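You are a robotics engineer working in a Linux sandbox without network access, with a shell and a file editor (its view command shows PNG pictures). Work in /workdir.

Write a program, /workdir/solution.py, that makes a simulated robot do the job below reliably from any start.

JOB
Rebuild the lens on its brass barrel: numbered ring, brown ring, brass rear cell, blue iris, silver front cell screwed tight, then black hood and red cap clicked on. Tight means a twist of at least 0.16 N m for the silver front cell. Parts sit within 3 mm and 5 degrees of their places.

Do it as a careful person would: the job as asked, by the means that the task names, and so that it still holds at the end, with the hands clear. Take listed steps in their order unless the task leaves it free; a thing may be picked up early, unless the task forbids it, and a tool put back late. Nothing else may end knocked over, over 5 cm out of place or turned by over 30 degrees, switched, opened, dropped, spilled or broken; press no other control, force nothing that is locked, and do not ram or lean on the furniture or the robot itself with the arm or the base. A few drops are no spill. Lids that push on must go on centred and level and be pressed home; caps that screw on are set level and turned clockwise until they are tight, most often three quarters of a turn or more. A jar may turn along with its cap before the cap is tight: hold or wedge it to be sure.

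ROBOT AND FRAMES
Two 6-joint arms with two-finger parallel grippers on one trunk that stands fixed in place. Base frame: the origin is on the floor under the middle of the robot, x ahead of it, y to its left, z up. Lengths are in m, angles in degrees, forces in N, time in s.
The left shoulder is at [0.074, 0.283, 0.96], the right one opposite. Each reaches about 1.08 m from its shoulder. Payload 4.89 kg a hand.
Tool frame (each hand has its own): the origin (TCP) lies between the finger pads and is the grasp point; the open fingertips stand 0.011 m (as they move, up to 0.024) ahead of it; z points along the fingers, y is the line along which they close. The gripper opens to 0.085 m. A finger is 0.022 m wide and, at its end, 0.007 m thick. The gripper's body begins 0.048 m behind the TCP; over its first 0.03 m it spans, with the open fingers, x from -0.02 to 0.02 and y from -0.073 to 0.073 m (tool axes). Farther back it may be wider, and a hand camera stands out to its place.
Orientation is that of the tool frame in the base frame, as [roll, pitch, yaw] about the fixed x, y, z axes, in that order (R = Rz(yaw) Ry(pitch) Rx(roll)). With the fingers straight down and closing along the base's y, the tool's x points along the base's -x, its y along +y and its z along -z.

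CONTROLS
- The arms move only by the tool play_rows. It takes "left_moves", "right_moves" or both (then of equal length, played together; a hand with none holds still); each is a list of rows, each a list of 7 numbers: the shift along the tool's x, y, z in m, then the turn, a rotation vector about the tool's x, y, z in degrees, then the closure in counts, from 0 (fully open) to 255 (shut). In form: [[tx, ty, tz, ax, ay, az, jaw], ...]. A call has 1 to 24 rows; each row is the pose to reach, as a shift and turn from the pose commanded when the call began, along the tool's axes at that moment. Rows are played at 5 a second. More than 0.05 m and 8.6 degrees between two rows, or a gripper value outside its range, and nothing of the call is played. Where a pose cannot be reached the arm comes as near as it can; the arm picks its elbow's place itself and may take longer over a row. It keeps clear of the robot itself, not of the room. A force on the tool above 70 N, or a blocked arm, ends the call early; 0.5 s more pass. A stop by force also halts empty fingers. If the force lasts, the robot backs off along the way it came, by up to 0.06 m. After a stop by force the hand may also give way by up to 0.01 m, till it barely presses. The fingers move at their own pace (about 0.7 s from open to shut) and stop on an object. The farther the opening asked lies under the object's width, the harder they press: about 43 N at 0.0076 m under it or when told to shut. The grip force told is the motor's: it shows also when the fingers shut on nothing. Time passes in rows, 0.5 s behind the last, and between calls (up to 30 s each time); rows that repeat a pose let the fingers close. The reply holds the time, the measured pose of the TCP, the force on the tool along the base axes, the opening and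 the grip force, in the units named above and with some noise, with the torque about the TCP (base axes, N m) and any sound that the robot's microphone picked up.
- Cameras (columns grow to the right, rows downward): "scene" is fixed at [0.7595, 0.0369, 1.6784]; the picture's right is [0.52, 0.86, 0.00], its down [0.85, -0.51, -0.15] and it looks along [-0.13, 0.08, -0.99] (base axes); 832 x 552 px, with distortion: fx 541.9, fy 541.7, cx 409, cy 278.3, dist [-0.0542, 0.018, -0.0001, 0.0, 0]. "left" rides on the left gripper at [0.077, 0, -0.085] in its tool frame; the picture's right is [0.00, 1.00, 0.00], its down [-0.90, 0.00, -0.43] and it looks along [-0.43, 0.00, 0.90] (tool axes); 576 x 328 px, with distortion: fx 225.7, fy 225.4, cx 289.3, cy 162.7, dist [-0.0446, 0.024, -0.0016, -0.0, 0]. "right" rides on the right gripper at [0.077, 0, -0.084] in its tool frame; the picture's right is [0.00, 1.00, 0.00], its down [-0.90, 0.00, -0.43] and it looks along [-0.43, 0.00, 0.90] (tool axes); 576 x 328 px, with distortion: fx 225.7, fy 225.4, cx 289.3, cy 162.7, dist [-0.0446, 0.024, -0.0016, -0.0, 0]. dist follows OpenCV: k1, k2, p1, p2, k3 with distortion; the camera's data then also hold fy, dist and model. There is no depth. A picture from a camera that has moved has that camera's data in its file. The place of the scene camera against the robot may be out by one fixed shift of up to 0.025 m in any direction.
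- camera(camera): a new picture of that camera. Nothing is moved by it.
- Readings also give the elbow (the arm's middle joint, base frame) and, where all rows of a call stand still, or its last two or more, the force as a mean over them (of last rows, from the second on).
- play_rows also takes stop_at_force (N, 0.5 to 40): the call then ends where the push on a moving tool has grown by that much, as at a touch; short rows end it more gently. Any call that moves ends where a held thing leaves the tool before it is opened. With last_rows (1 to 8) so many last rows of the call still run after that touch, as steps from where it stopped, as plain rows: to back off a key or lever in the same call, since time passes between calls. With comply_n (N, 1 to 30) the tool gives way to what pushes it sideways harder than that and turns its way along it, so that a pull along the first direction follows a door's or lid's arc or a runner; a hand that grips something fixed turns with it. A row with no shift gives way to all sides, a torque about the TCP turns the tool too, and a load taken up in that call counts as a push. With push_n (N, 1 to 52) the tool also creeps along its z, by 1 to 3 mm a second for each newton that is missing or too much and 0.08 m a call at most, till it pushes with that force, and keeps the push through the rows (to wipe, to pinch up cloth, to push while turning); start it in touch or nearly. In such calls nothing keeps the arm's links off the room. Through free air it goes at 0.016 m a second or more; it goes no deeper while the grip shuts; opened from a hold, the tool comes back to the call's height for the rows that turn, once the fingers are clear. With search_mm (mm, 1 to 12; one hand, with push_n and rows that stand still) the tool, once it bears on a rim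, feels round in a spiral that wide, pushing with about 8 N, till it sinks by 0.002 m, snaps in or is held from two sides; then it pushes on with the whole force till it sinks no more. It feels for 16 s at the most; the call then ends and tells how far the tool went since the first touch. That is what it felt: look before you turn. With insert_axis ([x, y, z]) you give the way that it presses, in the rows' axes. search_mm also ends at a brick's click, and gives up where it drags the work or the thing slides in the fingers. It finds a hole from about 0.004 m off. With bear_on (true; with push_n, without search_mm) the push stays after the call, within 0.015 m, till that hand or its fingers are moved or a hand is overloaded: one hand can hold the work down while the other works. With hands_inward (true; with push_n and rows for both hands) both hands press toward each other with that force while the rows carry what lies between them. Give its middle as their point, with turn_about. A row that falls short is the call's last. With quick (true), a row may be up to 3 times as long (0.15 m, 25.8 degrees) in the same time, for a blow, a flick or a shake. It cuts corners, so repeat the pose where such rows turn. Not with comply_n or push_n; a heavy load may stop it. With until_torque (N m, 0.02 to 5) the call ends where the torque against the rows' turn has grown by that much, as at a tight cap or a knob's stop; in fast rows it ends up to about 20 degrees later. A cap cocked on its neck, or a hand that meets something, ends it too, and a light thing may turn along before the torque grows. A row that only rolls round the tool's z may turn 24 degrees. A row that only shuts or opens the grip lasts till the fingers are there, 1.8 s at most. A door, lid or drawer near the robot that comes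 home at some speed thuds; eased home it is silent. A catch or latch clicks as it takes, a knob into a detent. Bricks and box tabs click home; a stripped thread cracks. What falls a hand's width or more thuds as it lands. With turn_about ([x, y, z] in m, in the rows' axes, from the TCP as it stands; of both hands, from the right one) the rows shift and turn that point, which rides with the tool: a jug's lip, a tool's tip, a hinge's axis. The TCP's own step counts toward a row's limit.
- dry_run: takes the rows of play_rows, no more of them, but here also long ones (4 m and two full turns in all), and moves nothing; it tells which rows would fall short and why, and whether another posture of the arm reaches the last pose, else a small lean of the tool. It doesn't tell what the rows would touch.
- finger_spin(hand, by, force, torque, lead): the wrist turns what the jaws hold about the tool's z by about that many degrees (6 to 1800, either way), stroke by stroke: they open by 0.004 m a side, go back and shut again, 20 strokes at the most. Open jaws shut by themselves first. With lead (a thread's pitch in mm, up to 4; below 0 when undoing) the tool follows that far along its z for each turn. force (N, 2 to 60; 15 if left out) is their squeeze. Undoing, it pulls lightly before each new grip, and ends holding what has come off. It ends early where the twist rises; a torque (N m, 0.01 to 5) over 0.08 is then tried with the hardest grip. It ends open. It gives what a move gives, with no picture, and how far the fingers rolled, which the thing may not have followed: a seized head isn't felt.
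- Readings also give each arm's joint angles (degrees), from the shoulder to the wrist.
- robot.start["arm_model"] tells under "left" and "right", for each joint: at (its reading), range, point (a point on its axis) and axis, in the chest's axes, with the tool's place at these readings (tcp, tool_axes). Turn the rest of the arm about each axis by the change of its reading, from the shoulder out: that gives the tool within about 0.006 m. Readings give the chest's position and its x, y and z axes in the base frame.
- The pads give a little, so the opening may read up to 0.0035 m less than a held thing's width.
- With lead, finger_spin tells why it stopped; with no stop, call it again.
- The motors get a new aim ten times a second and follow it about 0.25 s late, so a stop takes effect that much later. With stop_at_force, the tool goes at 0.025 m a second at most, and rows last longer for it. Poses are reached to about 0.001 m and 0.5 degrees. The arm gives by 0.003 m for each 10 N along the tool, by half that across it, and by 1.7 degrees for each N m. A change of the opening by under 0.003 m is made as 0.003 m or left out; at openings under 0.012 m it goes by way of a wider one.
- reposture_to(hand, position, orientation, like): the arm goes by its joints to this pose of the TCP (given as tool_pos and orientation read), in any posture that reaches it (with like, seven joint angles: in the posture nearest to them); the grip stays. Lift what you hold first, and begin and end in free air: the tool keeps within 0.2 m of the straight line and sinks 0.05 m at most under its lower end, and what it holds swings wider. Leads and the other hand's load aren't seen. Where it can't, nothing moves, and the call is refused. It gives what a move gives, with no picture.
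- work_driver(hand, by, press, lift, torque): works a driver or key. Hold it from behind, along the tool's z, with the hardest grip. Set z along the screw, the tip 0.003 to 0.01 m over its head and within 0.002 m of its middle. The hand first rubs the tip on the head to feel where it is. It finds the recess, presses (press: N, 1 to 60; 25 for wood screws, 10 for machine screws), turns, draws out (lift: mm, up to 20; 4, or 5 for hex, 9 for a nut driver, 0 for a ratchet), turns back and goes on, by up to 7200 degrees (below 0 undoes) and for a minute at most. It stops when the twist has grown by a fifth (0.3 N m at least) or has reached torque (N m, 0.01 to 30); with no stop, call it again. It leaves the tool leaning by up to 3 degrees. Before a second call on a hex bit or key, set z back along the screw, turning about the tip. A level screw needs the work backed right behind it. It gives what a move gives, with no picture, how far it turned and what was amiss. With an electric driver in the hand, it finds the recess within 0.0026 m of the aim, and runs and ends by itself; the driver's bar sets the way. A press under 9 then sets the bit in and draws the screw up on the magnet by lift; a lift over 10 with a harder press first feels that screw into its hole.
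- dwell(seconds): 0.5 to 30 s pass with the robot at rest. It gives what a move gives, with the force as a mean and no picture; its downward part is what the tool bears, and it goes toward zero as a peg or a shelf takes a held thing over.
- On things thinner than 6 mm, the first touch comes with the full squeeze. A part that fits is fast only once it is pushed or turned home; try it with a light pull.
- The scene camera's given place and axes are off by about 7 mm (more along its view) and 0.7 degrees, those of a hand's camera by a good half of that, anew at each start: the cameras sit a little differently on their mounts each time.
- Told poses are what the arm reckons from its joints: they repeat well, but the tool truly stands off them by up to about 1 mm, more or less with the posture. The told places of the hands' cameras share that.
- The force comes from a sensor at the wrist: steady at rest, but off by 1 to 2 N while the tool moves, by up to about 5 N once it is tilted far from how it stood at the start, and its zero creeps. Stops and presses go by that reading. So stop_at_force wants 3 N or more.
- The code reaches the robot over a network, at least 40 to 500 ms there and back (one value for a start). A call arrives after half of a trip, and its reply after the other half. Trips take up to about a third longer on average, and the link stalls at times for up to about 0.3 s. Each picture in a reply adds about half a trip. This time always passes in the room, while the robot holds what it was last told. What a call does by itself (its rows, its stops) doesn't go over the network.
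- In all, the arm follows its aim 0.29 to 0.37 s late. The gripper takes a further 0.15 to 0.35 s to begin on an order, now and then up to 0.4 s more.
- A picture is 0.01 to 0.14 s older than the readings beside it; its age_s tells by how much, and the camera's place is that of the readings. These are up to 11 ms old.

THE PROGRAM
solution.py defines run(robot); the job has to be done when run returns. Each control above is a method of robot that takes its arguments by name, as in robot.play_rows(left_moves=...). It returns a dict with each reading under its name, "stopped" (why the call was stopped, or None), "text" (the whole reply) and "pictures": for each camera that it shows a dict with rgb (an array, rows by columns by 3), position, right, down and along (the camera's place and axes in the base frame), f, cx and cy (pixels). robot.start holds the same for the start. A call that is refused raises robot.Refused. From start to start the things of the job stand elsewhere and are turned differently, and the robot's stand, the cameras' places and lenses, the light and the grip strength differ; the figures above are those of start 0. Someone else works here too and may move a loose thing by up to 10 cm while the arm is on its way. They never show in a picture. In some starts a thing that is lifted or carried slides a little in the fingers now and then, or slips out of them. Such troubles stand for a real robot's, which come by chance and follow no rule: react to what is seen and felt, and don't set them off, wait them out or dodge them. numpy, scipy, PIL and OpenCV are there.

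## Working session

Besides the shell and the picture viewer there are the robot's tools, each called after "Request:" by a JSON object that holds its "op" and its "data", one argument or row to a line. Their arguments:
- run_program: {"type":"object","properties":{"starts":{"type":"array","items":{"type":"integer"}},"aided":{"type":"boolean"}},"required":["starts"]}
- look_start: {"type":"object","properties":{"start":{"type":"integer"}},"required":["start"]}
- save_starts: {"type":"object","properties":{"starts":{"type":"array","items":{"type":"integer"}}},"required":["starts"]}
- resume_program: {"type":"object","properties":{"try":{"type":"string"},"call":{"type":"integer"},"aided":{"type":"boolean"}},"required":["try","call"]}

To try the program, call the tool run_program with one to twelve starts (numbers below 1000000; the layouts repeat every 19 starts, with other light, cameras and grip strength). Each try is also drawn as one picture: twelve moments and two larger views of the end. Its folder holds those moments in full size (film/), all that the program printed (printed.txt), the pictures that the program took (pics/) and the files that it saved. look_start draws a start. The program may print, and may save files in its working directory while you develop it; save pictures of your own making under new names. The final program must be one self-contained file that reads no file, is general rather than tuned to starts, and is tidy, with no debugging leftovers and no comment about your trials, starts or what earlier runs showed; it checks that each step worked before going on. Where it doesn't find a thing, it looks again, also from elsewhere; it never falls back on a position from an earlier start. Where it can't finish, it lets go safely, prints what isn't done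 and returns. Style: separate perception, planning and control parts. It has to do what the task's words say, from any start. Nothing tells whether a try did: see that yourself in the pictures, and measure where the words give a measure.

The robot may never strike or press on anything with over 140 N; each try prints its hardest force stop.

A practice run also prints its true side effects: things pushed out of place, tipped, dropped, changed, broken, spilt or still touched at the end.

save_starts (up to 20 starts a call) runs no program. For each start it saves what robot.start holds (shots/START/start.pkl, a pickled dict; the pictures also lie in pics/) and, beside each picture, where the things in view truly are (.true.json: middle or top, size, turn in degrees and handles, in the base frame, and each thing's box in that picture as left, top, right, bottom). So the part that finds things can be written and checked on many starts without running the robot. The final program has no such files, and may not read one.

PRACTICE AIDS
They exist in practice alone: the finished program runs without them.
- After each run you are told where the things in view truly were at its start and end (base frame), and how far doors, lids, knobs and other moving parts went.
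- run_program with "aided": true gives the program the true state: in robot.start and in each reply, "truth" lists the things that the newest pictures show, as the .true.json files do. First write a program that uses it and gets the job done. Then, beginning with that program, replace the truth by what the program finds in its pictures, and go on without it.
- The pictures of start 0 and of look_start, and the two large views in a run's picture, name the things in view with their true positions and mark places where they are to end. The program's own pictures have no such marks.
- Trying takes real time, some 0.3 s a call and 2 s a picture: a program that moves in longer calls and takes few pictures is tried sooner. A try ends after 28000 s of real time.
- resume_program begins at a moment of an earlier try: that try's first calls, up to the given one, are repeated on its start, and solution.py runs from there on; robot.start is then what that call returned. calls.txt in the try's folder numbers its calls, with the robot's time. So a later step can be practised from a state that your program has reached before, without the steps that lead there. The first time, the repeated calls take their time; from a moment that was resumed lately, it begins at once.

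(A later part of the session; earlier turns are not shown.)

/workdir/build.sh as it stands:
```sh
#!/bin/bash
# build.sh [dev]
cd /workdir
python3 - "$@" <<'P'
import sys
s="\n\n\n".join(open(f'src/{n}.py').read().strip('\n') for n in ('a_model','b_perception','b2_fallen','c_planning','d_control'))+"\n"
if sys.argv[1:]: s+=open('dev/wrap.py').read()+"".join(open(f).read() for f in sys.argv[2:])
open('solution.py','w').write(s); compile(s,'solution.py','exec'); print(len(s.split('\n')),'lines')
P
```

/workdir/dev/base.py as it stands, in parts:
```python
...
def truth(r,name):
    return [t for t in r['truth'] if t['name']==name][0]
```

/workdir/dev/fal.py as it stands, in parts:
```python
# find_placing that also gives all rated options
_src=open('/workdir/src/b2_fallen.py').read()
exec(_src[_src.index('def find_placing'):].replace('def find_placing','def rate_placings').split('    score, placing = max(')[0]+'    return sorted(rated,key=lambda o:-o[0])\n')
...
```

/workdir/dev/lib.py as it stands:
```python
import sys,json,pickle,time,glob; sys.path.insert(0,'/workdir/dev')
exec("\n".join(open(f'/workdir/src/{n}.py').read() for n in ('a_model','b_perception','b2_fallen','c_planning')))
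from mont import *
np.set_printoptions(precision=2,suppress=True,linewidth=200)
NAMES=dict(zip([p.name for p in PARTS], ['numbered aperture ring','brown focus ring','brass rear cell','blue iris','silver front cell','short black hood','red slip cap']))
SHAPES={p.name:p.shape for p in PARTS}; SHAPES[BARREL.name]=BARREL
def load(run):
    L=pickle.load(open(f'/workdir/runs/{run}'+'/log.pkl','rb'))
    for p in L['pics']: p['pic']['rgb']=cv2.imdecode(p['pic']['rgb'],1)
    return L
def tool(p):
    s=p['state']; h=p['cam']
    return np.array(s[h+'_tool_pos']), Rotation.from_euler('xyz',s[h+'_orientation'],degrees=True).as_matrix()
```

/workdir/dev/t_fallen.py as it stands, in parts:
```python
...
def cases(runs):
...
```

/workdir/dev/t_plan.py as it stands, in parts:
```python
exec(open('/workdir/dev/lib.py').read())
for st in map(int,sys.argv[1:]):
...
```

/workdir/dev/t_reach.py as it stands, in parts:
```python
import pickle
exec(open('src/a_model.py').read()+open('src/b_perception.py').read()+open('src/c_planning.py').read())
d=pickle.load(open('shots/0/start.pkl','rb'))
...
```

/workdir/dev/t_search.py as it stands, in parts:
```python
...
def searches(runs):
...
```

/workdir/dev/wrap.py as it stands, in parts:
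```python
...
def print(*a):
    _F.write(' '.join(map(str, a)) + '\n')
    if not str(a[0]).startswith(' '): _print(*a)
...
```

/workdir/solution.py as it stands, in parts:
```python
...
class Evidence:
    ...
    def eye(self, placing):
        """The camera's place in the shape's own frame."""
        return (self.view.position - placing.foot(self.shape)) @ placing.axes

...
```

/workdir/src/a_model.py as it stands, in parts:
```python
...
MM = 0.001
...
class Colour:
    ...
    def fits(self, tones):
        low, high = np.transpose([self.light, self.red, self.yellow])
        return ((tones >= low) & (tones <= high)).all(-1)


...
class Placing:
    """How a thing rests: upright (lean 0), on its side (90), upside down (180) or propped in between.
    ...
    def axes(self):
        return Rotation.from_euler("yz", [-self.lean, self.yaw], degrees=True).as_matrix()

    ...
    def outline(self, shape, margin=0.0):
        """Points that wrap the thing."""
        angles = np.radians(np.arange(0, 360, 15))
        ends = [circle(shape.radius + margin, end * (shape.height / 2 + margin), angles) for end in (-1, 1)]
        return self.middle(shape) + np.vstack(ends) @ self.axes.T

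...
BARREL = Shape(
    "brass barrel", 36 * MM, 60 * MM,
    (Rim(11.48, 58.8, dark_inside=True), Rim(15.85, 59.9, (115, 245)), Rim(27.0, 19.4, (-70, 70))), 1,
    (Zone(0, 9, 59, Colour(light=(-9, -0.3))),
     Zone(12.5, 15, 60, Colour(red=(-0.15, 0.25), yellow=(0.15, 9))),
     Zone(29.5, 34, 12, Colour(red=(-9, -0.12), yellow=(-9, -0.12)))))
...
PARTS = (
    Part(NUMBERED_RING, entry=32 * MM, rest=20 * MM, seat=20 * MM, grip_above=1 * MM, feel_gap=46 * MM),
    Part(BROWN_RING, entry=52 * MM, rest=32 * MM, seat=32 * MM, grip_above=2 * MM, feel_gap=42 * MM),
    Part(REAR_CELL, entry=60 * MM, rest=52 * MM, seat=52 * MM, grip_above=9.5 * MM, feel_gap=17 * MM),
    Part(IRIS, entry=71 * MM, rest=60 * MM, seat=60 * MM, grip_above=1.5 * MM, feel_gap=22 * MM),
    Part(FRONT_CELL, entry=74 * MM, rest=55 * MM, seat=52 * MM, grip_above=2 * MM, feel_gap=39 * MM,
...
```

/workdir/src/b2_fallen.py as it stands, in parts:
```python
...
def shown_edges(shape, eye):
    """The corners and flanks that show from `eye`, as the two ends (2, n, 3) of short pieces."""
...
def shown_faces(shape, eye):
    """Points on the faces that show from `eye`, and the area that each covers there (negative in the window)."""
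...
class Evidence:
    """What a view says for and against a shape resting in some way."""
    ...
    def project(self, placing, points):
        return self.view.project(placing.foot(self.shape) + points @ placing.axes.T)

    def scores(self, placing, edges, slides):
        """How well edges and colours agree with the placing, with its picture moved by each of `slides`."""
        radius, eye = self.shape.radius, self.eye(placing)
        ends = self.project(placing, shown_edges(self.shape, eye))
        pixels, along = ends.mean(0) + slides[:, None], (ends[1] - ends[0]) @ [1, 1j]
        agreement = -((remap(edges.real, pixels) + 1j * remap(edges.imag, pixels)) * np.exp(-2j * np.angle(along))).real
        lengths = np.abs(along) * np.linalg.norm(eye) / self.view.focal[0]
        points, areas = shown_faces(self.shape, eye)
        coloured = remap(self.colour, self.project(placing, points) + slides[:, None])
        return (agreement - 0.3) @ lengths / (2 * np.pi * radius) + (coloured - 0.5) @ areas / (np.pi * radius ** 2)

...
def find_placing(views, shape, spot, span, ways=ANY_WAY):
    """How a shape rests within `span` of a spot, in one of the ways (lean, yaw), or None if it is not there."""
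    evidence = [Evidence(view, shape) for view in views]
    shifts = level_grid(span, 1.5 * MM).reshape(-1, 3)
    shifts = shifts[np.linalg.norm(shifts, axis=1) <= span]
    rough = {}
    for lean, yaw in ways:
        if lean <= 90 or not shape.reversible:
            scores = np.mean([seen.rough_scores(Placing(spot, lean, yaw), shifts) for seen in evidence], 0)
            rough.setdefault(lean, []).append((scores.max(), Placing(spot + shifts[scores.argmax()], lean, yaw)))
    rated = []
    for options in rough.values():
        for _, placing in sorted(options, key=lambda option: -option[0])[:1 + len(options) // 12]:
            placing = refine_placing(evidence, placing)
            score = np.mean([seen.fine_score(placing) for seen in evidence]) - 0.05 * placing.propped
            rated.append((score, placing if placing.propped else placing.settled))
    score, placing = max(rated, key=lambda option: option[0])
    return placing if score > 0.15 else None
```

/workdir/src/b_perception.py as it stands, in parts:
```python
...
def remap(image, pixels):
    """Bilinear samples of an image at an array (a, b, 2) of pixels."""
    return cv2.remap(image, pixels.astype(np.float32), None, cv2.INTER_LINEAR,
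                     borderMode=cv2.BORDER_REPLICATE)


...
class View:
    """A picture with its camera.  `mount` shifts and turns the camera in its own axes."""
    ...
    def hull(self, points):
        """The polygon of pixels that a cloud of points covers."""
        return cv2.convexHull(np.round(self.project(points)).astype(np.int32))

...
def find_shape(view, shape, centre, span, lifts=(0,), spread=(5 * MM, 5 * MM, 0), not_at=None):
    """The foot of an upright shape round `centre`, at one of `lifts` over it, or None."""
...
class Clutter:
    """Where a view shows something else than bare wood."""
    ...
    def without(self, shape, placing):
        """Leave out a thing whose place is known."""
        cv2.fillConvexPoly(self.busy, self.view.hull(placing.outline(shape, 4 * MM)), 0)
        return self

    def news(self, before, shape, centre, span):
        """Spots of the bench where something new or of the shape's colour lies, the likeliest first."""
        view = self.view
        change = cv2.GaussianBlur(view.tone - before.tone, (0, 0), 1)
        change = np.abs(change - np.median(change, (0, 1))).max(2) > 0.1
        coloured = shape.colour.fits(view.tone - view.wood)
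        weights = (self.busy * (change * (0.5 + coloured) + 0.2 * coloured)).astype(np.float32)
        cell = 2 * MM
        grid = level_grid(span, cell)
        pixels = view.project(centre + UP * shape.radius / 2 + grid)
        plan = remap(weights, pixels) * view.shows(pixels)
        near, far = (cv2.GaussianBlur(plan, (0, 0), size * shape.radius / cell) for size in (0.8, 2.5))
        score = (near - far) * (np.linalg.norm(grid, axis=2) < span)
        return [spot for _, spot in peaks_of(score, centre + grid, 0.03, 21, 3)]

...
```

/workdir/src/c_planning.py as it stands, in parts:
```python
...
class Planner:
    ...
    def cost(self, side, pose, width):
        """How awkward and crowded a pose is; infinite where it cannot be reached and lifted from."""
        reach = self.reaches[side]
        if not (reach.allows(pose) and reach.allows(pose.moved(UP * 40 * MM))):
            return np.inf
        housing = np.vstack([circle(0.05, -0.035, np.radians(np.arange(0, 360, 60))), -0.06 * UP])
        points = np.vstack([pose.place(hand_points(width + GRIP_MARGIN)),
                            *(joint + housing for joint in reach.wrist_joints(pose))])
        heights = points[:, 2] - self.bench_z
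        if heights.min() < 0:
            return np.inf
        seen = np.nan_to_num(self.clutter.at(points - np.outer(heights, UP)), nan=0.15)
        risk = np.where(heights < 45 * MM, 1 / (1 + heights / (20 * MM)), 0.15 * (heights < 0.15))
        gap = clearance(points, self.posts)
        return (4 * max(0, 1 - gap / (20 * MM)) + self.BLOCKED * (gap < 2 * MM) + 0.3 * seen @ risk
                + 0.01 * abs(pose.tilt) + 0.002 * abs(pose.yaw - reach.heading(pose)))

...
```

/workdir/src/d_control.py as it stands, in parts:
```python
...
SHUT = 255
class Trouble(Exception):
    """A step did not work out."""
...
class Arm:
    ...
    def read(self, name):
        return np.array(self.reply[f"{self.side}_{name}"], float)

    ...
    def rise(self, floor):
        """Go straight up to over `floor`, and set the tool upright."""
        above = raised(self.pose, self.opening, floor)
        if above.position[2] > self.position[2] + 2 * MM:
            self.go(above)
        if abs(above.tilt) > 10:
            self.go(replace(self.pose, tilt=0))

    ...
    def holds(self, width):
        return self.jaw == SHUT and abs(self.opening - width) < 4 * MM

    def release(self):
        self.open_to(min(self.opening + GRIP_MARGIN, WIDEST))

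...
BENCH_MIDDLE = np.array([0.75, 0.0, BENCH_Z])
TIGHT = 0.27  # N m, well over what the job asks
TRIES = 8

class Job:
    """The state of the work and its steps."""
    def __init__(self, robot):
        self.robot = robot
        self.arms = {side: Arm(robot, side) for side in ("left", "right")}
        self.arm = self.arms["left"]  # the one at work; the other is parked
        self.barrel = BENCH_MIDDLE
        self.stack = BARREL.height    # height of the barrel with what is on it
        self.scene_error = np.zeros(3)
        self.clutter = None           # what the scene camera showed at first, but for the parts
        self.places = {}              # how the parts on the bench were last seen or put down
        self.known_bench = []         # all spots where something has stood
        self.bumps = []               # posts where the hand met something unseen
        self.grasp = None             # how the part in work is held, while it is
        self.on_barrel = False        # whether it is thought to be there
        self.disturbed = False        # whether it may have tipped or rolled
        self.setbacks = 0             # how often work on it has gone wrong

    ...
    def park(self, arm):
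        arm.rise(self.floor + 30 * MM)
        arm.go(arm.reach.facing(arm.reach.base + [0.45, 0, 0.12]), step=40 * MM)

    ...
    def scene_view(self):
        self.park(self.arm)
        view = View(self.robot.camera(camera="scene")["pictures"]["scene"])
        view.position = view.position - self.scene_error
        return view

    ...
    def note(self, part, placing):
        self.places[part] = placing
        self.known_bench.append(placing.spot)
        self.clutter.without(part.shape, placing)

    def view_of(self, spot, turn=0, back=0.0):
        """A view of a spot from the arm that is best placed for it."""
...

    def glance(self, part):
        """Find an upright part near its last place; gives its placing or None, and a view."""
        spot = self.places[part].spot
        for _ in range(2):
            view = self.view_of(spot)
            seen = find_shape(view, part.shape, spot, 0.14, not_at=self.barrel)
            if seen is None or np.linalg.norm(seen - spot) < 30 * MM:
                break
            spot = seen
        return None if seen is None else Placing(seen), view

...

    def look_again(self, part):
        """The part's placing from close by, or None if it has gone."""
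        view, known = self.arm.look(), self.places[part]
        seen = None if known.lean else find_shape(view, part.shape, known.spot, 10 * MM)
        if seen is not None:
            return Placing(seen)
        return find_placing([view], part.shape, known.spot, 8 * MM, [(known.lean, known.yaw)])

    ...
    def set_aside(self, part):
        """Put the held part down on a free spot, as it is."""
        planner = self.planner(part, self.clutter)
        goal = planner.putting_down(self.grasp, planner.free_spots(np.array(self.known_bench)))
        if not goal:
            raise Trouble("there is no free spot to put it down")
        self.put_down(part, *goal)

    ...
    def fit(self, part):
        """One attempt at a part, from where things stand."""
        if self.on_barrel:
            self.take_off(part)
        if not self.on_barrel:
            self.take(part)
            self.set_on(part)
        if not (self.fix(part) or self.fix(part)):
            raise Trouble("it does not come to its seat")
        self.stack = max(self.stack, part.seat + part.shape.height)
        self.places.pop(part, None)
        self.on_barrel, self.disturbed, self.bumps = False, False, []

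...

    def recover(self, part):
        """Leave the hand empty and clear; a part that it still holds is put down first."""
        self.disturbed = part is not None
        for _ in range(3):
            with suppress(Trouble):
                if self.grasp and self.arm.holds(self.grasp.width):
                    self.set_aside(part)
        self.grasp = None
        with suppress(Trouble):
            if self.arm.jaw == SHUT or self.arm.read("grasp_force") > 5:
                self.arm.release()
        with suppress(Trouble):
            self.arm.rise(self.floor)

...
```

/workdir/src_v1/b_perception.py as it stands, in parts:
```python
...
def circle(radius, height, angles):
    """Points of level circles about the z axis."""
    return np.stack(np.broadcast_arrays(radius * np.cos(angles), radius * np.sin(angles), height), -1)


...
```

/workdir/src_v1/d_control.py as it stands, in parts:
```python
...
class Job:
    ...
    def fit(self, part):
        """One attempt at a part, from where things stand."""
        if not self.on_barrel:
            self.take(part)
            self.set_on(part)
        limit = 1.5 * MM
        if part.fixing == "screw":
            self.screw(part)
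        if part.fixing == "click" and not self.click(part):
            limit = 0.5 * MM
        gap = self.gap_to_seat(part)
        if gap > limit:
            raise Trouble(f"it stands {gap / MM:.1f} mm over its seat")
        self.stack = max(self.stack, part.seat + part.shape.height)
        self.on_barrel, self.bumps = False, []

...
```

View /tmp/m.png

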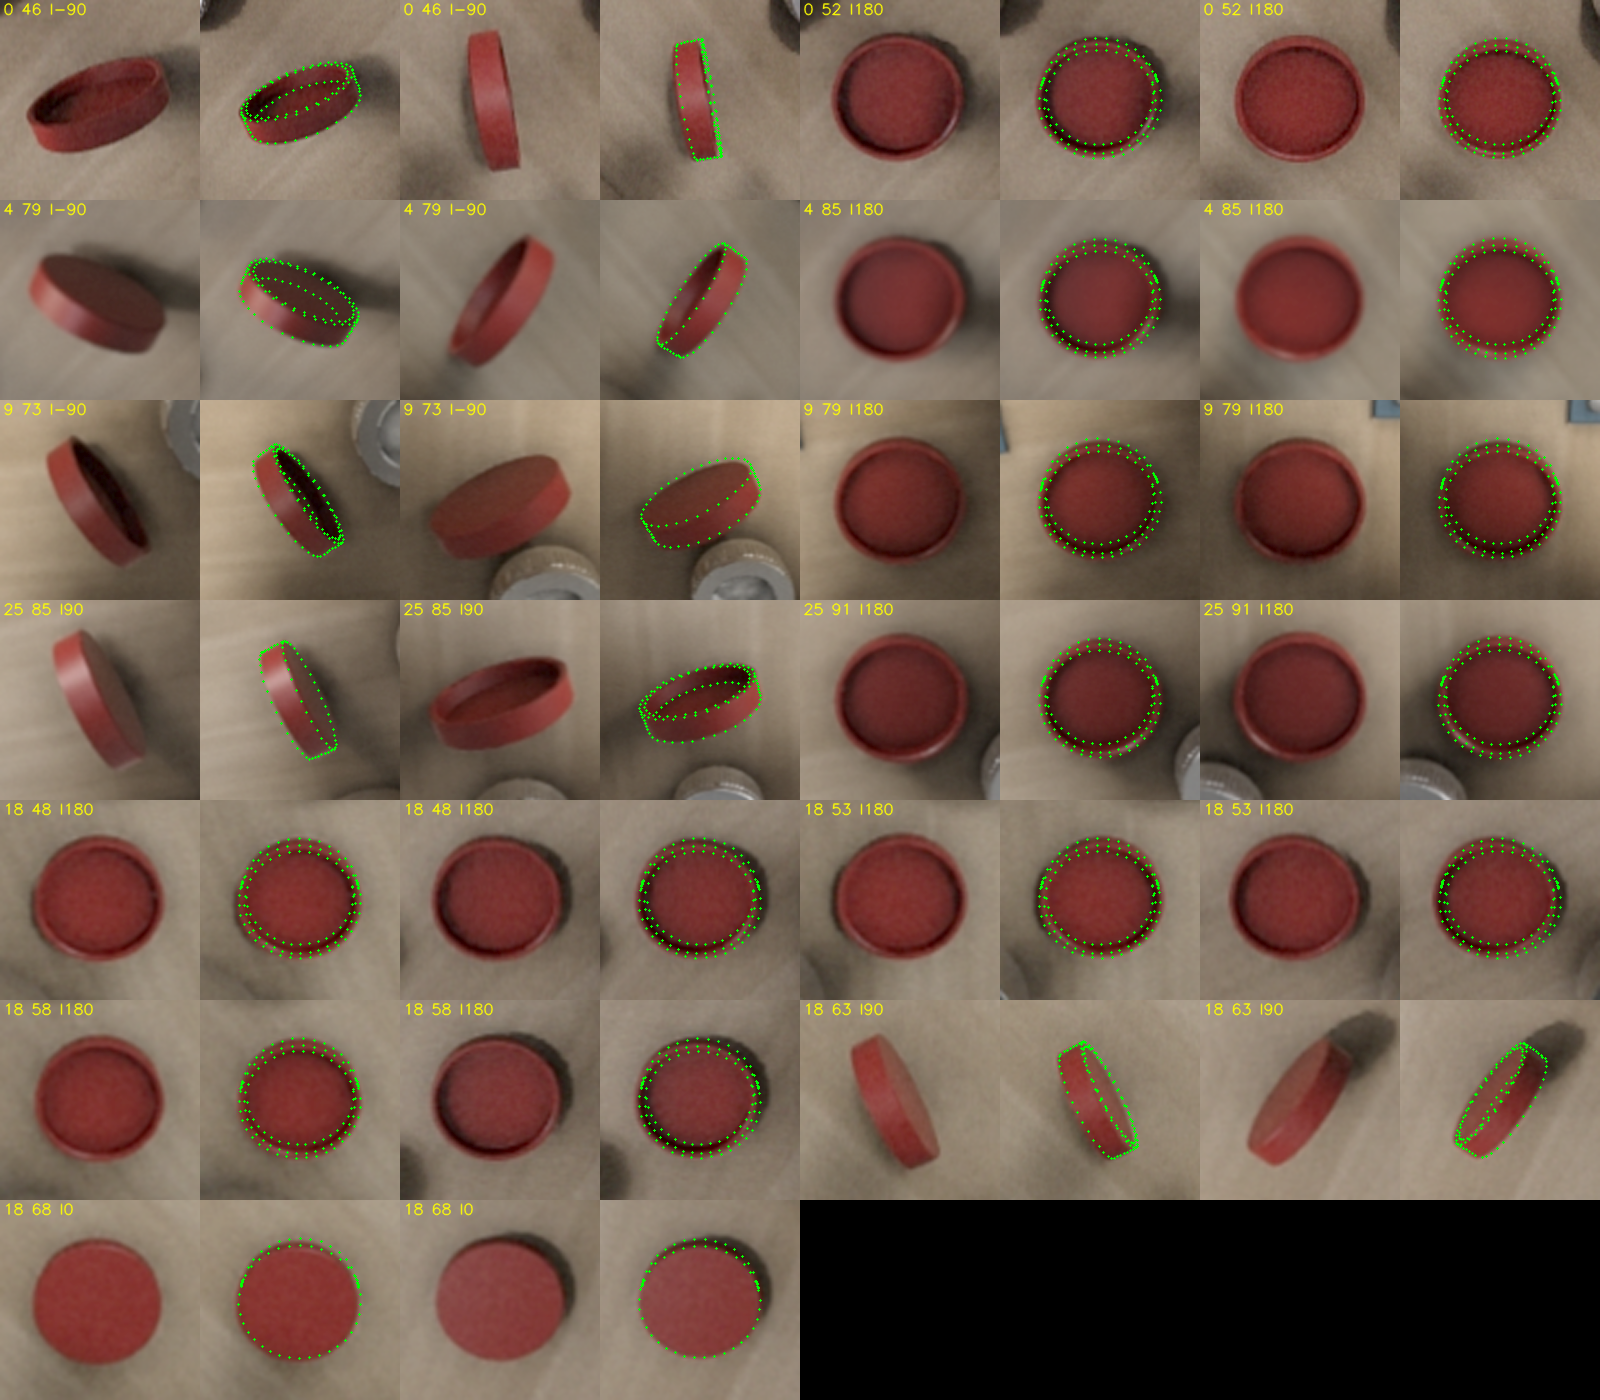

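```bash
cd /workdir && cat > dev/t_terms.py <<'P'
# terms of the fine score for the rated candidates of all cases -> /tmp/terms*.pkl
exec(open("/workdir/dev/t_search.py").read().rsplit("if __name__",1)[0])
def terms(e,pl):
    sh=e.shape; eye=e.eye(pl); slides=np.array(list(product((-0.6,0,0.6),repeat=2)))
    ends=e.project(pl,shown_edges(sh,eye)); px,al=ends.mean(0)+slides[:,None],(ends[1]-ends[0])@[1,1j]
    ln=np.abs(al)*np.linalg.norm(eye)/e.view.focal[0]/(2*np.pi*sh.radius); out=[]
    for F in (e.crests,e.edges):
        out.append((-((remap(F.real,px)+1j*remap(F.imag,px))*np.exp(-2j*np.angle(al))).real@ln).max())
    pts,ar=shown_faces(sh,eye); q=e.project(pl,pts)[None]
    col=(remap(e.colour,q)[0]-0.5)@ar/(np.pi*sh.radius**2)
    # unexplained edges inside the outline
    m=np.zeros(e.colour.shape,np.uint8); cv2.fillConvexPoly(m,e.view.hull(pl.outline(sh)),1)
    cover=np.zeros_like(m); cv2.polylines(cover,list(np.round(ends.transpose(1,0,2)).astype(np.int32)),False,1,2)
    rpx=sh.radius*e.view.focal[0]/np.linalg.norm(eye)
    un=(np.abs(e.crests)*m*(1-cover)).sum()/(2*np.pi*rpx)
    al2=(np.abs(e.crests)*m).sum()/(2*np.pi*rpx)
    return [*out,ln.sum(),col,un,al2]
C=[]
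if sys.argv[1]=='a':
  for run,i,n,t,views,rgbs in cases(['014_start0','014_start4','014_start9','014_start25']):
    spot=np.array([*(t['centre'][:2] if t else n['spot'][:2]),n['spot'][2]])
    C.append((run,i,SHAPES[n['part']],spot,views[:3],('axis',Placing(spot,n['lean'],n['yaw']).axes[:,2])))
else:
  seen=set()
  for run,i,sh,spot,t,views,rgbs in searches(['015_start%d'%k for k in (1,5,9,16,18,21)]):
    key=run,sh.name,tuple(np.round(spot[:2]/0.02)),t and t['tilt']
    if key in seen: continue
    seen.add(key)
    there=t and np.linalg.norm(np.array(t['centre'][:2])-spot[:2])<0.03 and t['centre'][2]<0.78
    C.append((run,i,sh,spot,views,('lean',t['tilt']) if there else None))
R=[]
for run,i,sh,spot,views,tr in C:
    r=rate_placings(views,sh,spot,0.025); ev=[Evidence(v,sh) for v in views]
    R.append(dict(run=run,i=i,name=sh.name,truth=tr,c=[dict(lean=p.lean,axis=p.axes[:,2],spot=p.spot,t=np.mean([terms(e,p) for e in ev],0)) for s,p in r]))
pickle.dump(R,open('/tmp/terms%s.pkl'%sys.argv[1],'wb'))
P
(timeout 570 python3 dev/t_terms.py a > /tmp/a.txt 2>&1 & timeout 570 python3 dev/t_terms.py b > /tmp/b.txt 2>&1; wait); cat /tmp/a.txt /tmp/b.txt; ls -la /tmp/terms*
```

```text
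Traceback (most recent call last):
  File "/workdir/dev/t_terms.py", line 34, in <module>
    R.append(dict(run=run,i=i,name=sh.name,truth=tr,c=[dict(lean=p.lean,axis=p.axes[:,2],spot=p.spot,t=np.mean([terms(e,p) for e in ev],0)) for s,p in r]))
                                                                                                                ~~~~~^^^^^
  File "/workdir/dev/t_terms.py", line 13, in terms
    cover=np.zeros_like(m); cv2.polylines(cover,list(np.round(ends.transpose(1,0,2)).astype(np.int32)),False,1,2)
                            ~~~~~~~~~~~~~^^^^^^^^^^^^^^^^^^^^^^^^^^^^^^^^^^^^^^^^^^^^^^^^^^^^^^^^^^^^^^^^^^^^^^^^
cv2.error: OpenCV(4.12.0) /io/opencv/modules/imgproc/src/drawing.cpp:2458: error: (-215:Assertion failed) p.checkVector(2, CV_32S) >= 0 in function 'polylines'

Traceback (most recent call last):
  File "/workdir/dev/t_terms.py", line 34, in <module>
    R.append(dict(run=run,i=i,name=sh.name,truth=tr,c=[dict(lean=p.lean,axis=p.axes[:,2],spot=p.spot,t=np.mean([terms(e,p) for e in ev],0)) for s,p in r]))
                                                                                                                ~~~~~^^^^^
  File "/workdir/dev/t_terms.py", line 13, in terms
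    cover=np.zeros_like(m); cv2.polylines(cover,list(np.round(ends.transpose(1,0,2)).astype(np.int32)),False,1,2)
                            ~~~~~~~~~~~~~^^^^^^^^^^^^^^^^^^^^^^^^^^^^^^^^^^^^^^^^^^^^^^^^^^^^^^^^^^^^^^^^^^^^^^^^
cv2.error: OpenCV(4.12.0) /io/opencv/modules/imgproc/src/drawing.cpp:2458: error: (-215:Assertion failed) p.checkVector(2, CV_32S) >= 0 in function 'polylines'
ls: cannot access '/tmp/terms*': No such file or directory
```

```bash
cd /workdir && sed -i 's/list(np.round(ends.transpose(1,0,2)).astype(np.int32))/list(np.ascontiguousarray(np.round(ends.transpose(1,0,2)).astype(np.int32)))/' dev/t_terms.py && export OMP_NUM_THREADS=1 OPENBLAS_NUM_THREADS=1 && (timeout 570 python3 dev/t_terms.py a > /tmp/a.txt 2>&1 & timeout 570 python3 dev/t_terms.py b > /tmp/b.txt 2>&1; wait); cat /tmp/a.txt /tmp/b.txt; ls -la /tmp/terms*
```

```text
-rw-r--r-- 1 agent agent 172900 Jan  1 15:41 /tmp/termsa.pkl
-rw-r--r-- 1 agent agent 254848 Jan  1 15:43 /tmp/termsb.pkl
```

```bash
cd /workdir && cat > /tmp/ev.py <<'P'
import pickle,numpy as np
R=pickle.load(open('/tmp/termsa.pkl','rb'))+pickle.load(open('/tmp/termsb.pkl','rb'))
def right(r,c):
    k,v=r['truth']; rev='ring' in r['name']
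    if k=='axis':
        d=c['axis']@v; return (abs(d) if rev else d)>0.75
    l=abs(c['lean']); return abs(l-v)<30 or (rev and abs(180-l-v)<30)
def ev(w,pen,show=False):
    pres=[];marg=[];absn=[];dish=[]
    for r in R:
        def sc(c):
            l=c['lean']; p=abs(l-90*round(l/90))>7 and not 100<l<116
            return c['t']@w-pen*p
        s=np.array([sc(c) for c in r['c']])
        if r['truth'] is None:
            (dish if (r['run'] in('015_start1','015_start9') and ('front' in r['name'] and r['i'] not in (70,73,81) or r['i'] in (20,28))) else absn).append(s.max())
        else:
            ok=np.array([right(r,c) for c in r['c']])
            if not ok.any(): 
                if show: print('none right',r['run'],r['i'],r['name'])
                continue
            pres.append((s[ok].max(),r['name'][:9],r['i'])); marg.append((s[ok].max()-s[~ok].max(),r['name'][:9],r['i']))
    f=lambda L:' '.join(f'{a:.2f}{b.split()[-1]}{c}' for a,b,c in sorted(L)[:7])
    print(w,pen,'\n  pres',f(pres),'\n  marg',f(marg),f'\n  absent {max(absn):.2f} dish {max(dish):.2f}')
ev(np.array([1,0,-.3,1,0,0]),.05,True)
for w in ([1,0,-.2,1,0,0],[1,0,-.15,1,0,0],[1,0,-.3,1,-.3,0],[1,0,-.2,1,-.3,0],[1,0,-.2,1,-.15,0],[0,1,-.3,1,0,0],[0,1,-.4,1,0,0],[.5,.5,-.3,1,0,0],[.5,.5,-.3,1,-.15,0]):
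    ev(np.array(w),.15)
P
python3 /tmp/ev.py
```

```text
none right 014_start0 23 blue iris
[ 1.   0.  -0.3  1.   0.   0. ] 0.05 
  pres 0.33fr47 0.33iris46 0.36numbered17 0.38fr64 0.38fr52 0.42fr54 0.45hoo81 
  marg -0.01cap79 0.03cap85 0.04cap46 0.06cap48 0.06iris34 0.11cap52 0.11cap79 
  absent -0.09 dish 0.56
[ 1.   0.  -0.2  1.   0.   0. ] 0.15 
  pres 0.54iris46 0.55numbered17 0.55fr47 0.62fr64 0.62fr52 0.65cap46 0.66rin19 
  marg -0.03cap79 0.01cap85 0.05iris34 0.06cap46 0.11hoo66 0.15iris46 0.15iris51 
  absent 0.11 dish 0.69
[ 1.    0.   -0.15  1.    0.    0.  ] 0.15 
  pres 0.64numbered17 0.65iris46 0.66fr47 0.73cap46 0.74fr64 0.74rin19 0.74fr52 
  marg -0.04cap79 -0.00cap85 0.05iris34 0.07cap46 0.10hoo66 0.13hoo72 0.14rea44 
  absent 0.21 dish 0.81
[ 1.   0.  -0.3  1.  -0.3  0. ] 0.15 
  pres -0.75fr64 -0.69fr54 -0.65fr47 -0.60fr52 -0.40hoo81 -0.38rin19 -0.33hoo66 
  marg -0.03cap79 0.03iris34 0.04cap85 0.07cap46 0.09cap68 0.15iris51 0.17iris46 
  absent -0.54 dish -0.30
[ 1.   0.  -0.2  1.  -0.3  0. ] 0.15 
  pres -0.51fr64 -0.43fr54 -0.42fr47 -0.36fr52 -0.22rin19 -0.17hoo81 -0.12hoo66 
  marg -0.05cap79 -0.03cap68 0.02cap85 0.02iris34 0.09cap46 0.12rea44 0.15iris51 
  absent -0.24 dish -0.08
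[ 1.    0.   -0.2   1.   -0.15  0.  ] 0.15 
  pres 0.05fr64 0.07fr47 0.13fr54 0.13fr52 0.22rin19 0.25hoo81 0.30numbered17 
  marg -0.04cap79 0.01cap85 0.04iris34 0.08cap46 0.08cap68 0.14hoo66 0.15iris51 
  absent -0.14 dish 0.24
[ 0.   1.  -0.3  1.   0.   0. ] 0.15 
  pres 0.82numbered17 0.90fr47 0.91numbered17 0.93iris46 0.93cap79 0.93hoo81 0.95fr52 
  marg -0.46hoo72 -0.27hoo66 -0.17hoo39 -0.11rea44 -0.05cap85 -0.04cap68 -0.02cap79 
  absent 0.45 dish 0.90
[ 0.   1.  -0.4  1.   0.   0. ] 0.15 
  pres 0.63numbered17 0.68fr47 0.70hoo81 0.70fr52 0.71fr54 0.72iris46 0.73numbered17 
  marg -0.34hoo72 -0.15hoo66 -0.05hoo39 -0.02cap85 -0.01rea44 0.00cap79 0.04iris34 
  absent 0.08 dish 0.58
[ 0.5  0.5 -0.3  1.   0.   0. ] 0.15 
  pres 0.59numbered17 0.61fr47 0.63iris46 0.66fr52 0.69hoo81 0.69fr64 0.70fr54 
  marg -0.08hoo72 -0.02cap79 -0.01cap85 0.05iris34 0.07hoo66 0.09hoo66 0.09cap46 
  absent 0.08 dish 0.64
[ 0.5   0.5  -0.3   1.   -0.15  0.  ] 0.15 
  pres 0.12fr47 0.13fr64 0.14fr54 0.17fr52 0.26hoo81 0.28rin19 0.34numbered17 
  marg -0.03cap79 -0.01hoo72 -0.00cap85 0.02cap68 0.03iris34 0.05rea44 0.10cap46 
  absent -0.27 dish 0.22
```

```bash
cd /workdir && grep -n -B7 'a finger met something' runs/015_start18/log.txt | cut -c1-330
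```

```text
502- > look_again (red cap)
503-   #283 camera left pic 49
504- < find_placing (red cap,[844.11, 235.81, 739.42]) = L([843.88, 236.35, 739.42] l180 y-11) (0.1s)   TRUTH [0.844, 0.236, 0.746] z [0.74, 0.751] tilt 180
505-   rated l180y-11:0.97
506- < look_again  = L([843.88, 236.35, 739.42] l180 y-11) (0.1s) 
507-   #284 t765 l 13x[25.3, 0.2, 29.8][0, 0, 0, 51] {'stop_at_force': 4} -> [839.6, 238.2, 799.4] [179.9, 40.0, 149.9] F [0.1, -1.5, 1.0] M [0.22, 0.11, 0.1] w 68.4 0.1  
508-   #285 t769 l 13x[23.3, 0.1, 27.2][0, 0, 0, 51] {'stop_at_force': 4} -> [839.7, 238.3, 768.9] [179.7, 39.9, 149.8] F [-0.1, -1.8, 1.8] M [0.26, 0.07, 0.12] w 68.4 0.0 stopped in row 13 (left hand): the force on the tool changed by as much as was asked; the commanded pose now lies on the row's line, as far along as t 
509:red cap: a finger met something
--
537-   #299 t816 l 19x[-68.4, 0.1, 57.4][0, 0, 0, 51] {'stop_at_force': 6} -> [848.8, 243.5, 796.9] [-179.8, -50.0, -120.1] F [0.8, -1.0, -0.3] M [0.05, 0.07, -0.17] w 68.4 0.1  
538- > look_again (red cap)
539-   #300 camera left pic 54
540- < find_placing (red cap,[844.57, 236.59, 739.42]) = L([844.51, 236.54, 739.42] l180 y-14) (0.1s)   TRUTH [0.844, 0.236, 0.746] z [0.74, 0.751] tilt 180
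541-   rated l180y-14:1.00
542- < look_again  = L([844.51, 236.54, 739.42] l180 y-14) (0.1s) 
543-   #301 t820 l 13x[-26.7, 0.1, 22.4][0, 0, 0, 51] {'stop_at_force': 4} -> [849.1, 243.5, 768.7] [-179.8, -49.9, -120.1] F [0.2, -1.4, -0.3] M [0.07, 0.04, -0.15] w 68.4 0.1 stopped in row 12 (left hand): the force on the tool changed by as much as was asked; the commanded pose now lies on the row's line, as far along as t 
544:red cap: a finger met something
```

```bash
cd /workdir && python3 - <<'P'
def sub(p,*pairs):
    s=open(p).read()
    for a,b in pairs:
        assert s.count(a)==1,(p,a,s.count(a))
        s=s.replace(a,b)
    open(p,'w').write(s)
sub('src/b2_fallen.py',
 ("(agreement - 0.3)","(agreement - 0.2)"),
 ("- 0.05 * placing.propped","- 0.1 * placing.propped"),
 ("return placing if score > 0.15 else None","return placing if score > 0.3 else None"))
sub('src/b_perception.py',
 ('''    def news(self, before, shape, centre, span):
        """Spots of the bench where something new or of the shape's colour lies, the likeliest first."""
        view = self.view
        change = cv2.GaussianBlur(view.tone - before.tone, (0, 0), 1)
        change = np.abs(change - np.median(change, (0, 1))).max(2) > 0.1
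        coloured = shape.colour.fits(view.tone - view.wood)
        weights = (self.busy * (change * (0.5 + coloured) + 0.2 * coloured)).astype(np.float32)
''','''    def news(self, before, shape, last_placing, centre, span):
        """Spots where a shape may be, the likeliest first: where it last was, or where the view has changed."""
        view = self.view
        change = cv2.GaussianBlur(view.tone - before.tone, (0, 0), 1)
        change = (np.abs(change - np.median(change, (0, 1))).max(2) > 0.1).astype(np.float32)
        if last_placing:
            cv2.fillConvexPoly(change, view.hull(last_placing.outline(shape, 4 * MM)), 1)
        weights = self.busy * change * (0.5 + shape.colour.fits(view.tone - view.wood).astype(np.float32))
'''))
sub('src/c_planning.py',("0.3 * seen @ risk","0.5 * seen @ risk"))
s=open('src/d_control.py').read()
a=s.index('    def glance(self, part):'); b=s.index('    def look_again(self, part):')
s=s[:a]+'''    def glance(self, part, spot):
        """Look for the part, upright, near a spot; gives its placing and a view, or None."""
        for _ in range(2):
            view = self.view_of(spot)
            seen = find_shape(view, part.shape, spot, 0.14, not_at=self.barrel)
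            if seen is None:
                return None
            spot, near = seen, np.linalg.norm(seen - spot) < 30 * MM
            if near:
                break
        return Placing(spot), view

    def search(self, part):
        """Look for the part, resting in any way, where the scene hints at it; gives its placing and a view, or None."""
        known = self.places.get(part)
        stack = replace(BARREL, radius=26 * MM, height=self.stack)
        scene = Clutter(self.scene_view()).without(stack, Placing(self.barrel))
        spots = scene.news(self.clutter.view, part.shape, known, self.barrel, 0.45)
        if known and all(np.linalg.norm(known.spot - spot) > 15 * MM for spot in spots):
            spots.append(known.spot)
        for spot in spots:
            views = [self.view_of(spot, turn + 17 * (self.setbacks % 3), 25 * MM) for turn in (100, -15, -130)]
            seen = find_placing(views, part.shape, spot, 25 * MM)
            if seen and known and seen.on_side and seen.axes[:, 2] @ known.axes[:, 2] < -0.7:
                seen = replace(seen, yaw=seen.yaw + 180)  # it still lies the way it was put down
            if seen:
                return seen, views[-1]
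        return None

    def sweep(self, part):
        """Look for the part, upright, all round the barrel; gives its placing and a view, or None."""
        spots = self.barrel + circle(0.16, 0.0, np.radians(np.arange(0, 360, 60) + 25 * self.setbacks))
        return next(filter(None, (self.glance(part, spot) for spot in spots)), None)

    def locate(self, part):
        """Note how the part rests; gives what else is seen around it."""
        known = self.places.get(part)
        found = known and not self.disturbed and self.glance(part, known.spot)
        found = found or self.search(part)
        if not found and (not known or self.setbacks > 2):
            found = self.sweep(part)
        if not found:
            self.on_barrel = True
            raise Trouble("it was not found on the bench")
        seen, view = found
        self.note(part, seen)
        return Clutter(view).without(part.shape, seen)

'''+s[b:]
a=s.index('    def recover(self, part):')
s=s[:a]+'''    def recover(self):
        """Leave the hand empty and clear; a part that it still holds is put down first."""
        for _ in range(3):
            with suppress(Trouble):
                if self.grasp and self.arm.holds(self.grasp.width):
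                    self.set_aside(self.to_do[0])
        self.grasp = None
        with suppress(Trouble):
            if self.arm.jaw == SHUT or self.arm.read("grasp_force") > 5:
                self.arm.release()
        with suppress(Trouble):
            self.arm.rise(self.floor)

    def attempt(self, name, step, *arguments):
        """Try a step again and again; tells whether it worked."""
        self.setbacks, self.disturbed = 0, False
        while self.setbacks < TRIES:
            try:
                step(*arguments)
                return True
            except Trouble as trouble:
                print(f"{name}: {trouble}")
                self.recover()
                self.setbacks, self.disturbed = self.setbacks + 1, True
        return False

    def run(self):
        if self.attempt("survey", self.survey):
            while self.to_do and self.attempt(self.to_do[0].name, self.fit, self.to_do[0]):
                self.to_do.pop(0)
        with suppress(Trouble):
            self.park(self.arm)


def run(robot):
    job = Job(robot)
    job.run()
    print("Not done: " + ", ".join(part.name for part in job.to_do) if job.to_do else "The lens is rebuilt.")
'''
open('src/d_control.py','w').write(s)
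sub('src/d_control.py',
 ("TRIES = 8","TRIES = 10"),
 ("        self.barrel = BENCH_MIDDLE\n","        self.to_do = list(PARTS)      # the first is the part in work\n        self.barrel = BENCH_MIDDLE\n"),
 ("self.on_barrel, self.disturbed, self.bumps = False, False, []","self.on_barrel, self.bumps = False, []"))
P
cat > dev/t_news.py <<'P'
exec(open('/workdir/dev/lib.py').read())
for run in sys.argv[1:]:
    L=load(run); sc=[i for i,p in enumerate(L['pics']) if p['cam']=='scene']; truth={}; tr=[]
    for p in L['pics']:
        for t in p['truth'] or []: truth[t['name']]=t
        tr.append(dict(truth))
    v0=View(L['pics'][sc[0]]['pic']); news=[f for f in L['fits'] if f['name']=='news']
    barrel=news[0]['args'][0]; err=find_shape(v0,BARREL,barrel,0.06)-barrel; v0.position=v0.position-err
    stacks=dict(zip([p.name for p in PARTS],np.maximum.accumulate([0.06]+[p.seat+p.shape.height for p in PARTS])))
    for f in news:
        i=f['pic']; v=View(L['pics'][i]['pic']); v.position=v.position-err; sh=SHAPES[f['shape']]
        t=tr[min(i+3,len(tr)-1)][NAMES[sh.name]]; t0=tr[0].get(NAMES[sh.name])
        known=Placing(np.array([*t0['centre'][:2],barrel[2]])) if t0 else None
        c=Clutter(v).without(replace(BARREL,radius=0.026,height=stacks[sh.name]),Placing(barrel))
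        sp=c.news(v0,sh,known,barrel,0.45)
        print(run[9:],i,sh.name,'tilt',t['tilt'],'z',t['centre'][2],'d',[int(np.linalg.norm(s[:2]-t['centre'][:2])*1e3) for s in sp],'to barrel',[int(np.linalg.norm(s-barrel)*1e3) for s in sp])
P
python3 dev/t_news.py 015_start1 015_start5 015_start9 015_start16 015_start18 015_start21
```

```text
1 17 numbered ring tilt 0 z 0.766 d [448, 342] to barrel [448, 342]
1 22 numbered ring tilt 0 z 0.766 d [339, 448] to barrel [339, 448]
1 35 numbered ring tilt 0 z 0.746 d [8, 366] to barrel [122, 335]
1 43 brown ring tilt 8 z 0.754 d [1, 397, 496] to barrel [69, 348, 448]
1 48 brown ring tilt 0 z 0.75 d [1, 382] to barrel [112, 335]
1 59 blue iris tilt 0 z 0.747 d [5, 201, 185] to barrel [179, 44, 350]
1 67 silver front cell tilt 0 z 0.81 d [52, 333, 448] to barrel [52, 333, 448]
1 78 silver front cell tilt 0 z 0.81 d [51, 448, 342] to barrel [51, 448, 342]
1 86 silver front cell tilt 0 z 0.81 d [270, 51, 448] to barrel [270, 51, 448]
1 91 silver front cell tilt 0 z 0.81 d [270, 50, 448] to barrel [270, 50, 448]
1 96 silver front cell tilt 0 z 0.81 d [270, 51, 449] to barrel [270, 51, 449]
1 101 silver front cell tilt 0 z 0.81 d [270, 51, 430] to barrel [270, 51, 430]
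1 106 silver front cell tilt 0 z 0.81 d [270, 51, 336] to barrel [270, 51, 336]
5 20 brown ring tilt 0 z 0.75 d [0] to barrel [90]
5 37 black hood tilt 0 z 0.752 d [4, 196] to barrel [158, 44]
9 17 numbered ring tilt 0 z 0.746 d [14] to barrel [96]
9 25 brown ring tilt 8 z 0.754 d [1] to barrel [70]
9 30 brown ring tilt 0 z 0.75 d [2] to barrel [163]
9 44 silver front cell tilt 0 z 0.755 d [1, 174] to barrel [212, 40]
9 49 silver front cell tilt 0 z 0.755 d [113, 4, 175] to barrel [218, 211, 38]
9 54 silver front cell tilt 0 z 0.755 d [113, 4, 175] to barrel [218, 211, 38]
9 59 silver front cell tilt 0 z 0.755 d [82, 4, 177] to barrel [196, 211, 36]
9 64 silver front cell tilt 0 z 0.755 d [79, 3, 145] to barrel [177, 225, 84]
9 69 silver front cell tilt 0 z 0.755 d [79, 3, 145] to barrel [177, 225, 84]
9 74 silver front cell tilt 0 z 0.755 d [79, 3, 145] to barrel [177, 225, 84]
16 17 numbered ring tilt 0 z 0.746 d [1] to barrel [147]
16 22 numbered ring tilt 0 z 0.746 d [2] to barrel [115]
16 30 brown ring tilt 0 z 0.75 d [6] to barrel [124]
16 35 brown ring tilt 0 z 0.75 d [5] to barrel [124]
16 43 brass rear cell tilt 38 z 0.806 d [42, 41, 198] to barrel [44, 42, 197]
16 56 brass rear cell tilt 0 z 0.749 d [7, 89, 132] to barrel [110, 44, 43]
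16 64 blue iris tilt 0 z 0.747 d [3, 193, 231] to barrel [204, 45, 44]
16 78 black hood tilt 108 z 0.767 d [11, 155] to barrel [144, 39]
16 91 black hood tilt 108 z 0.767 d [8, 147] to barrel [142, 38]
16 104 black hood tilt 108 z 0.767 d [8, 154] to barrel [142, 40]
16 117 black hood tilt 108 z 0.767 d [8, 147] to barrel [142, 38]
16 130 black hood tilt 108 z 0.767 d [8, 147] to barrel [142, 38]
16 143 black hood tilt 108 z 0.767 d [8, 152] to barrel [142, 40]
16 156 black hood tilt 108 z 0.767 d [8, 149] to barrel [142, 38]
18 23 brass rear cell tilt 0 z 0.749 d [3, 150, 152] to barrel [106, 46, 44]
18 37 black hood tilt 0 z 0.752 d [1, 169] to barrel [130, 41]
18 45 red cap tilt 180 z 0.746 d [1] to barrel [124]
18 50 red cap tilt 180 z 0.746 d [3] to barrel [126]
18 55 red cap tilt 180 z 0.746 d [3, 161] to barrel [126, 279]
18 60 red cap tilt 90 z 0.768 d [6, 129, 246] to barrel [144, 59, 274]
18 65 red cap tilt 0 z 0.746 d [2, 136, 246] to barrel [142, 59, 275]
21 20 brown ring tilt 0 z 0.75 d [2] to barrel [85]
21 28 brass rear cell tilt 0 z 0.749 d [3, 213, 203] to barrel [164, 46, 47]
21 33 brass rear cell tilt 0 z 0.749 d [3, 195, 187] to barrel [146, 46, 47]
21 44 silver front cell tilt 180 z 0.755 d [6, 80] to barrel [112, 148]
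21 49 silver front cell tilt 90 z 0.766 d [9, 217, 135] to barrel [144, 148, 42]
21 54 silver front cell tilt 0 z 0.755 d [2, 217, 134] to barrel [137, 148, 42]
21 62 black hood tilt 0 z 0.828 d [148, 38] to barrel [148, 39]
21 75 black hood tilt 0 z 0.752 d [2, 218, 125] to barrel [145, 147, 40]
```

```bash
cd /workdir && ./build.sh dev dev/inject.py
```

```text
1619 lines
```

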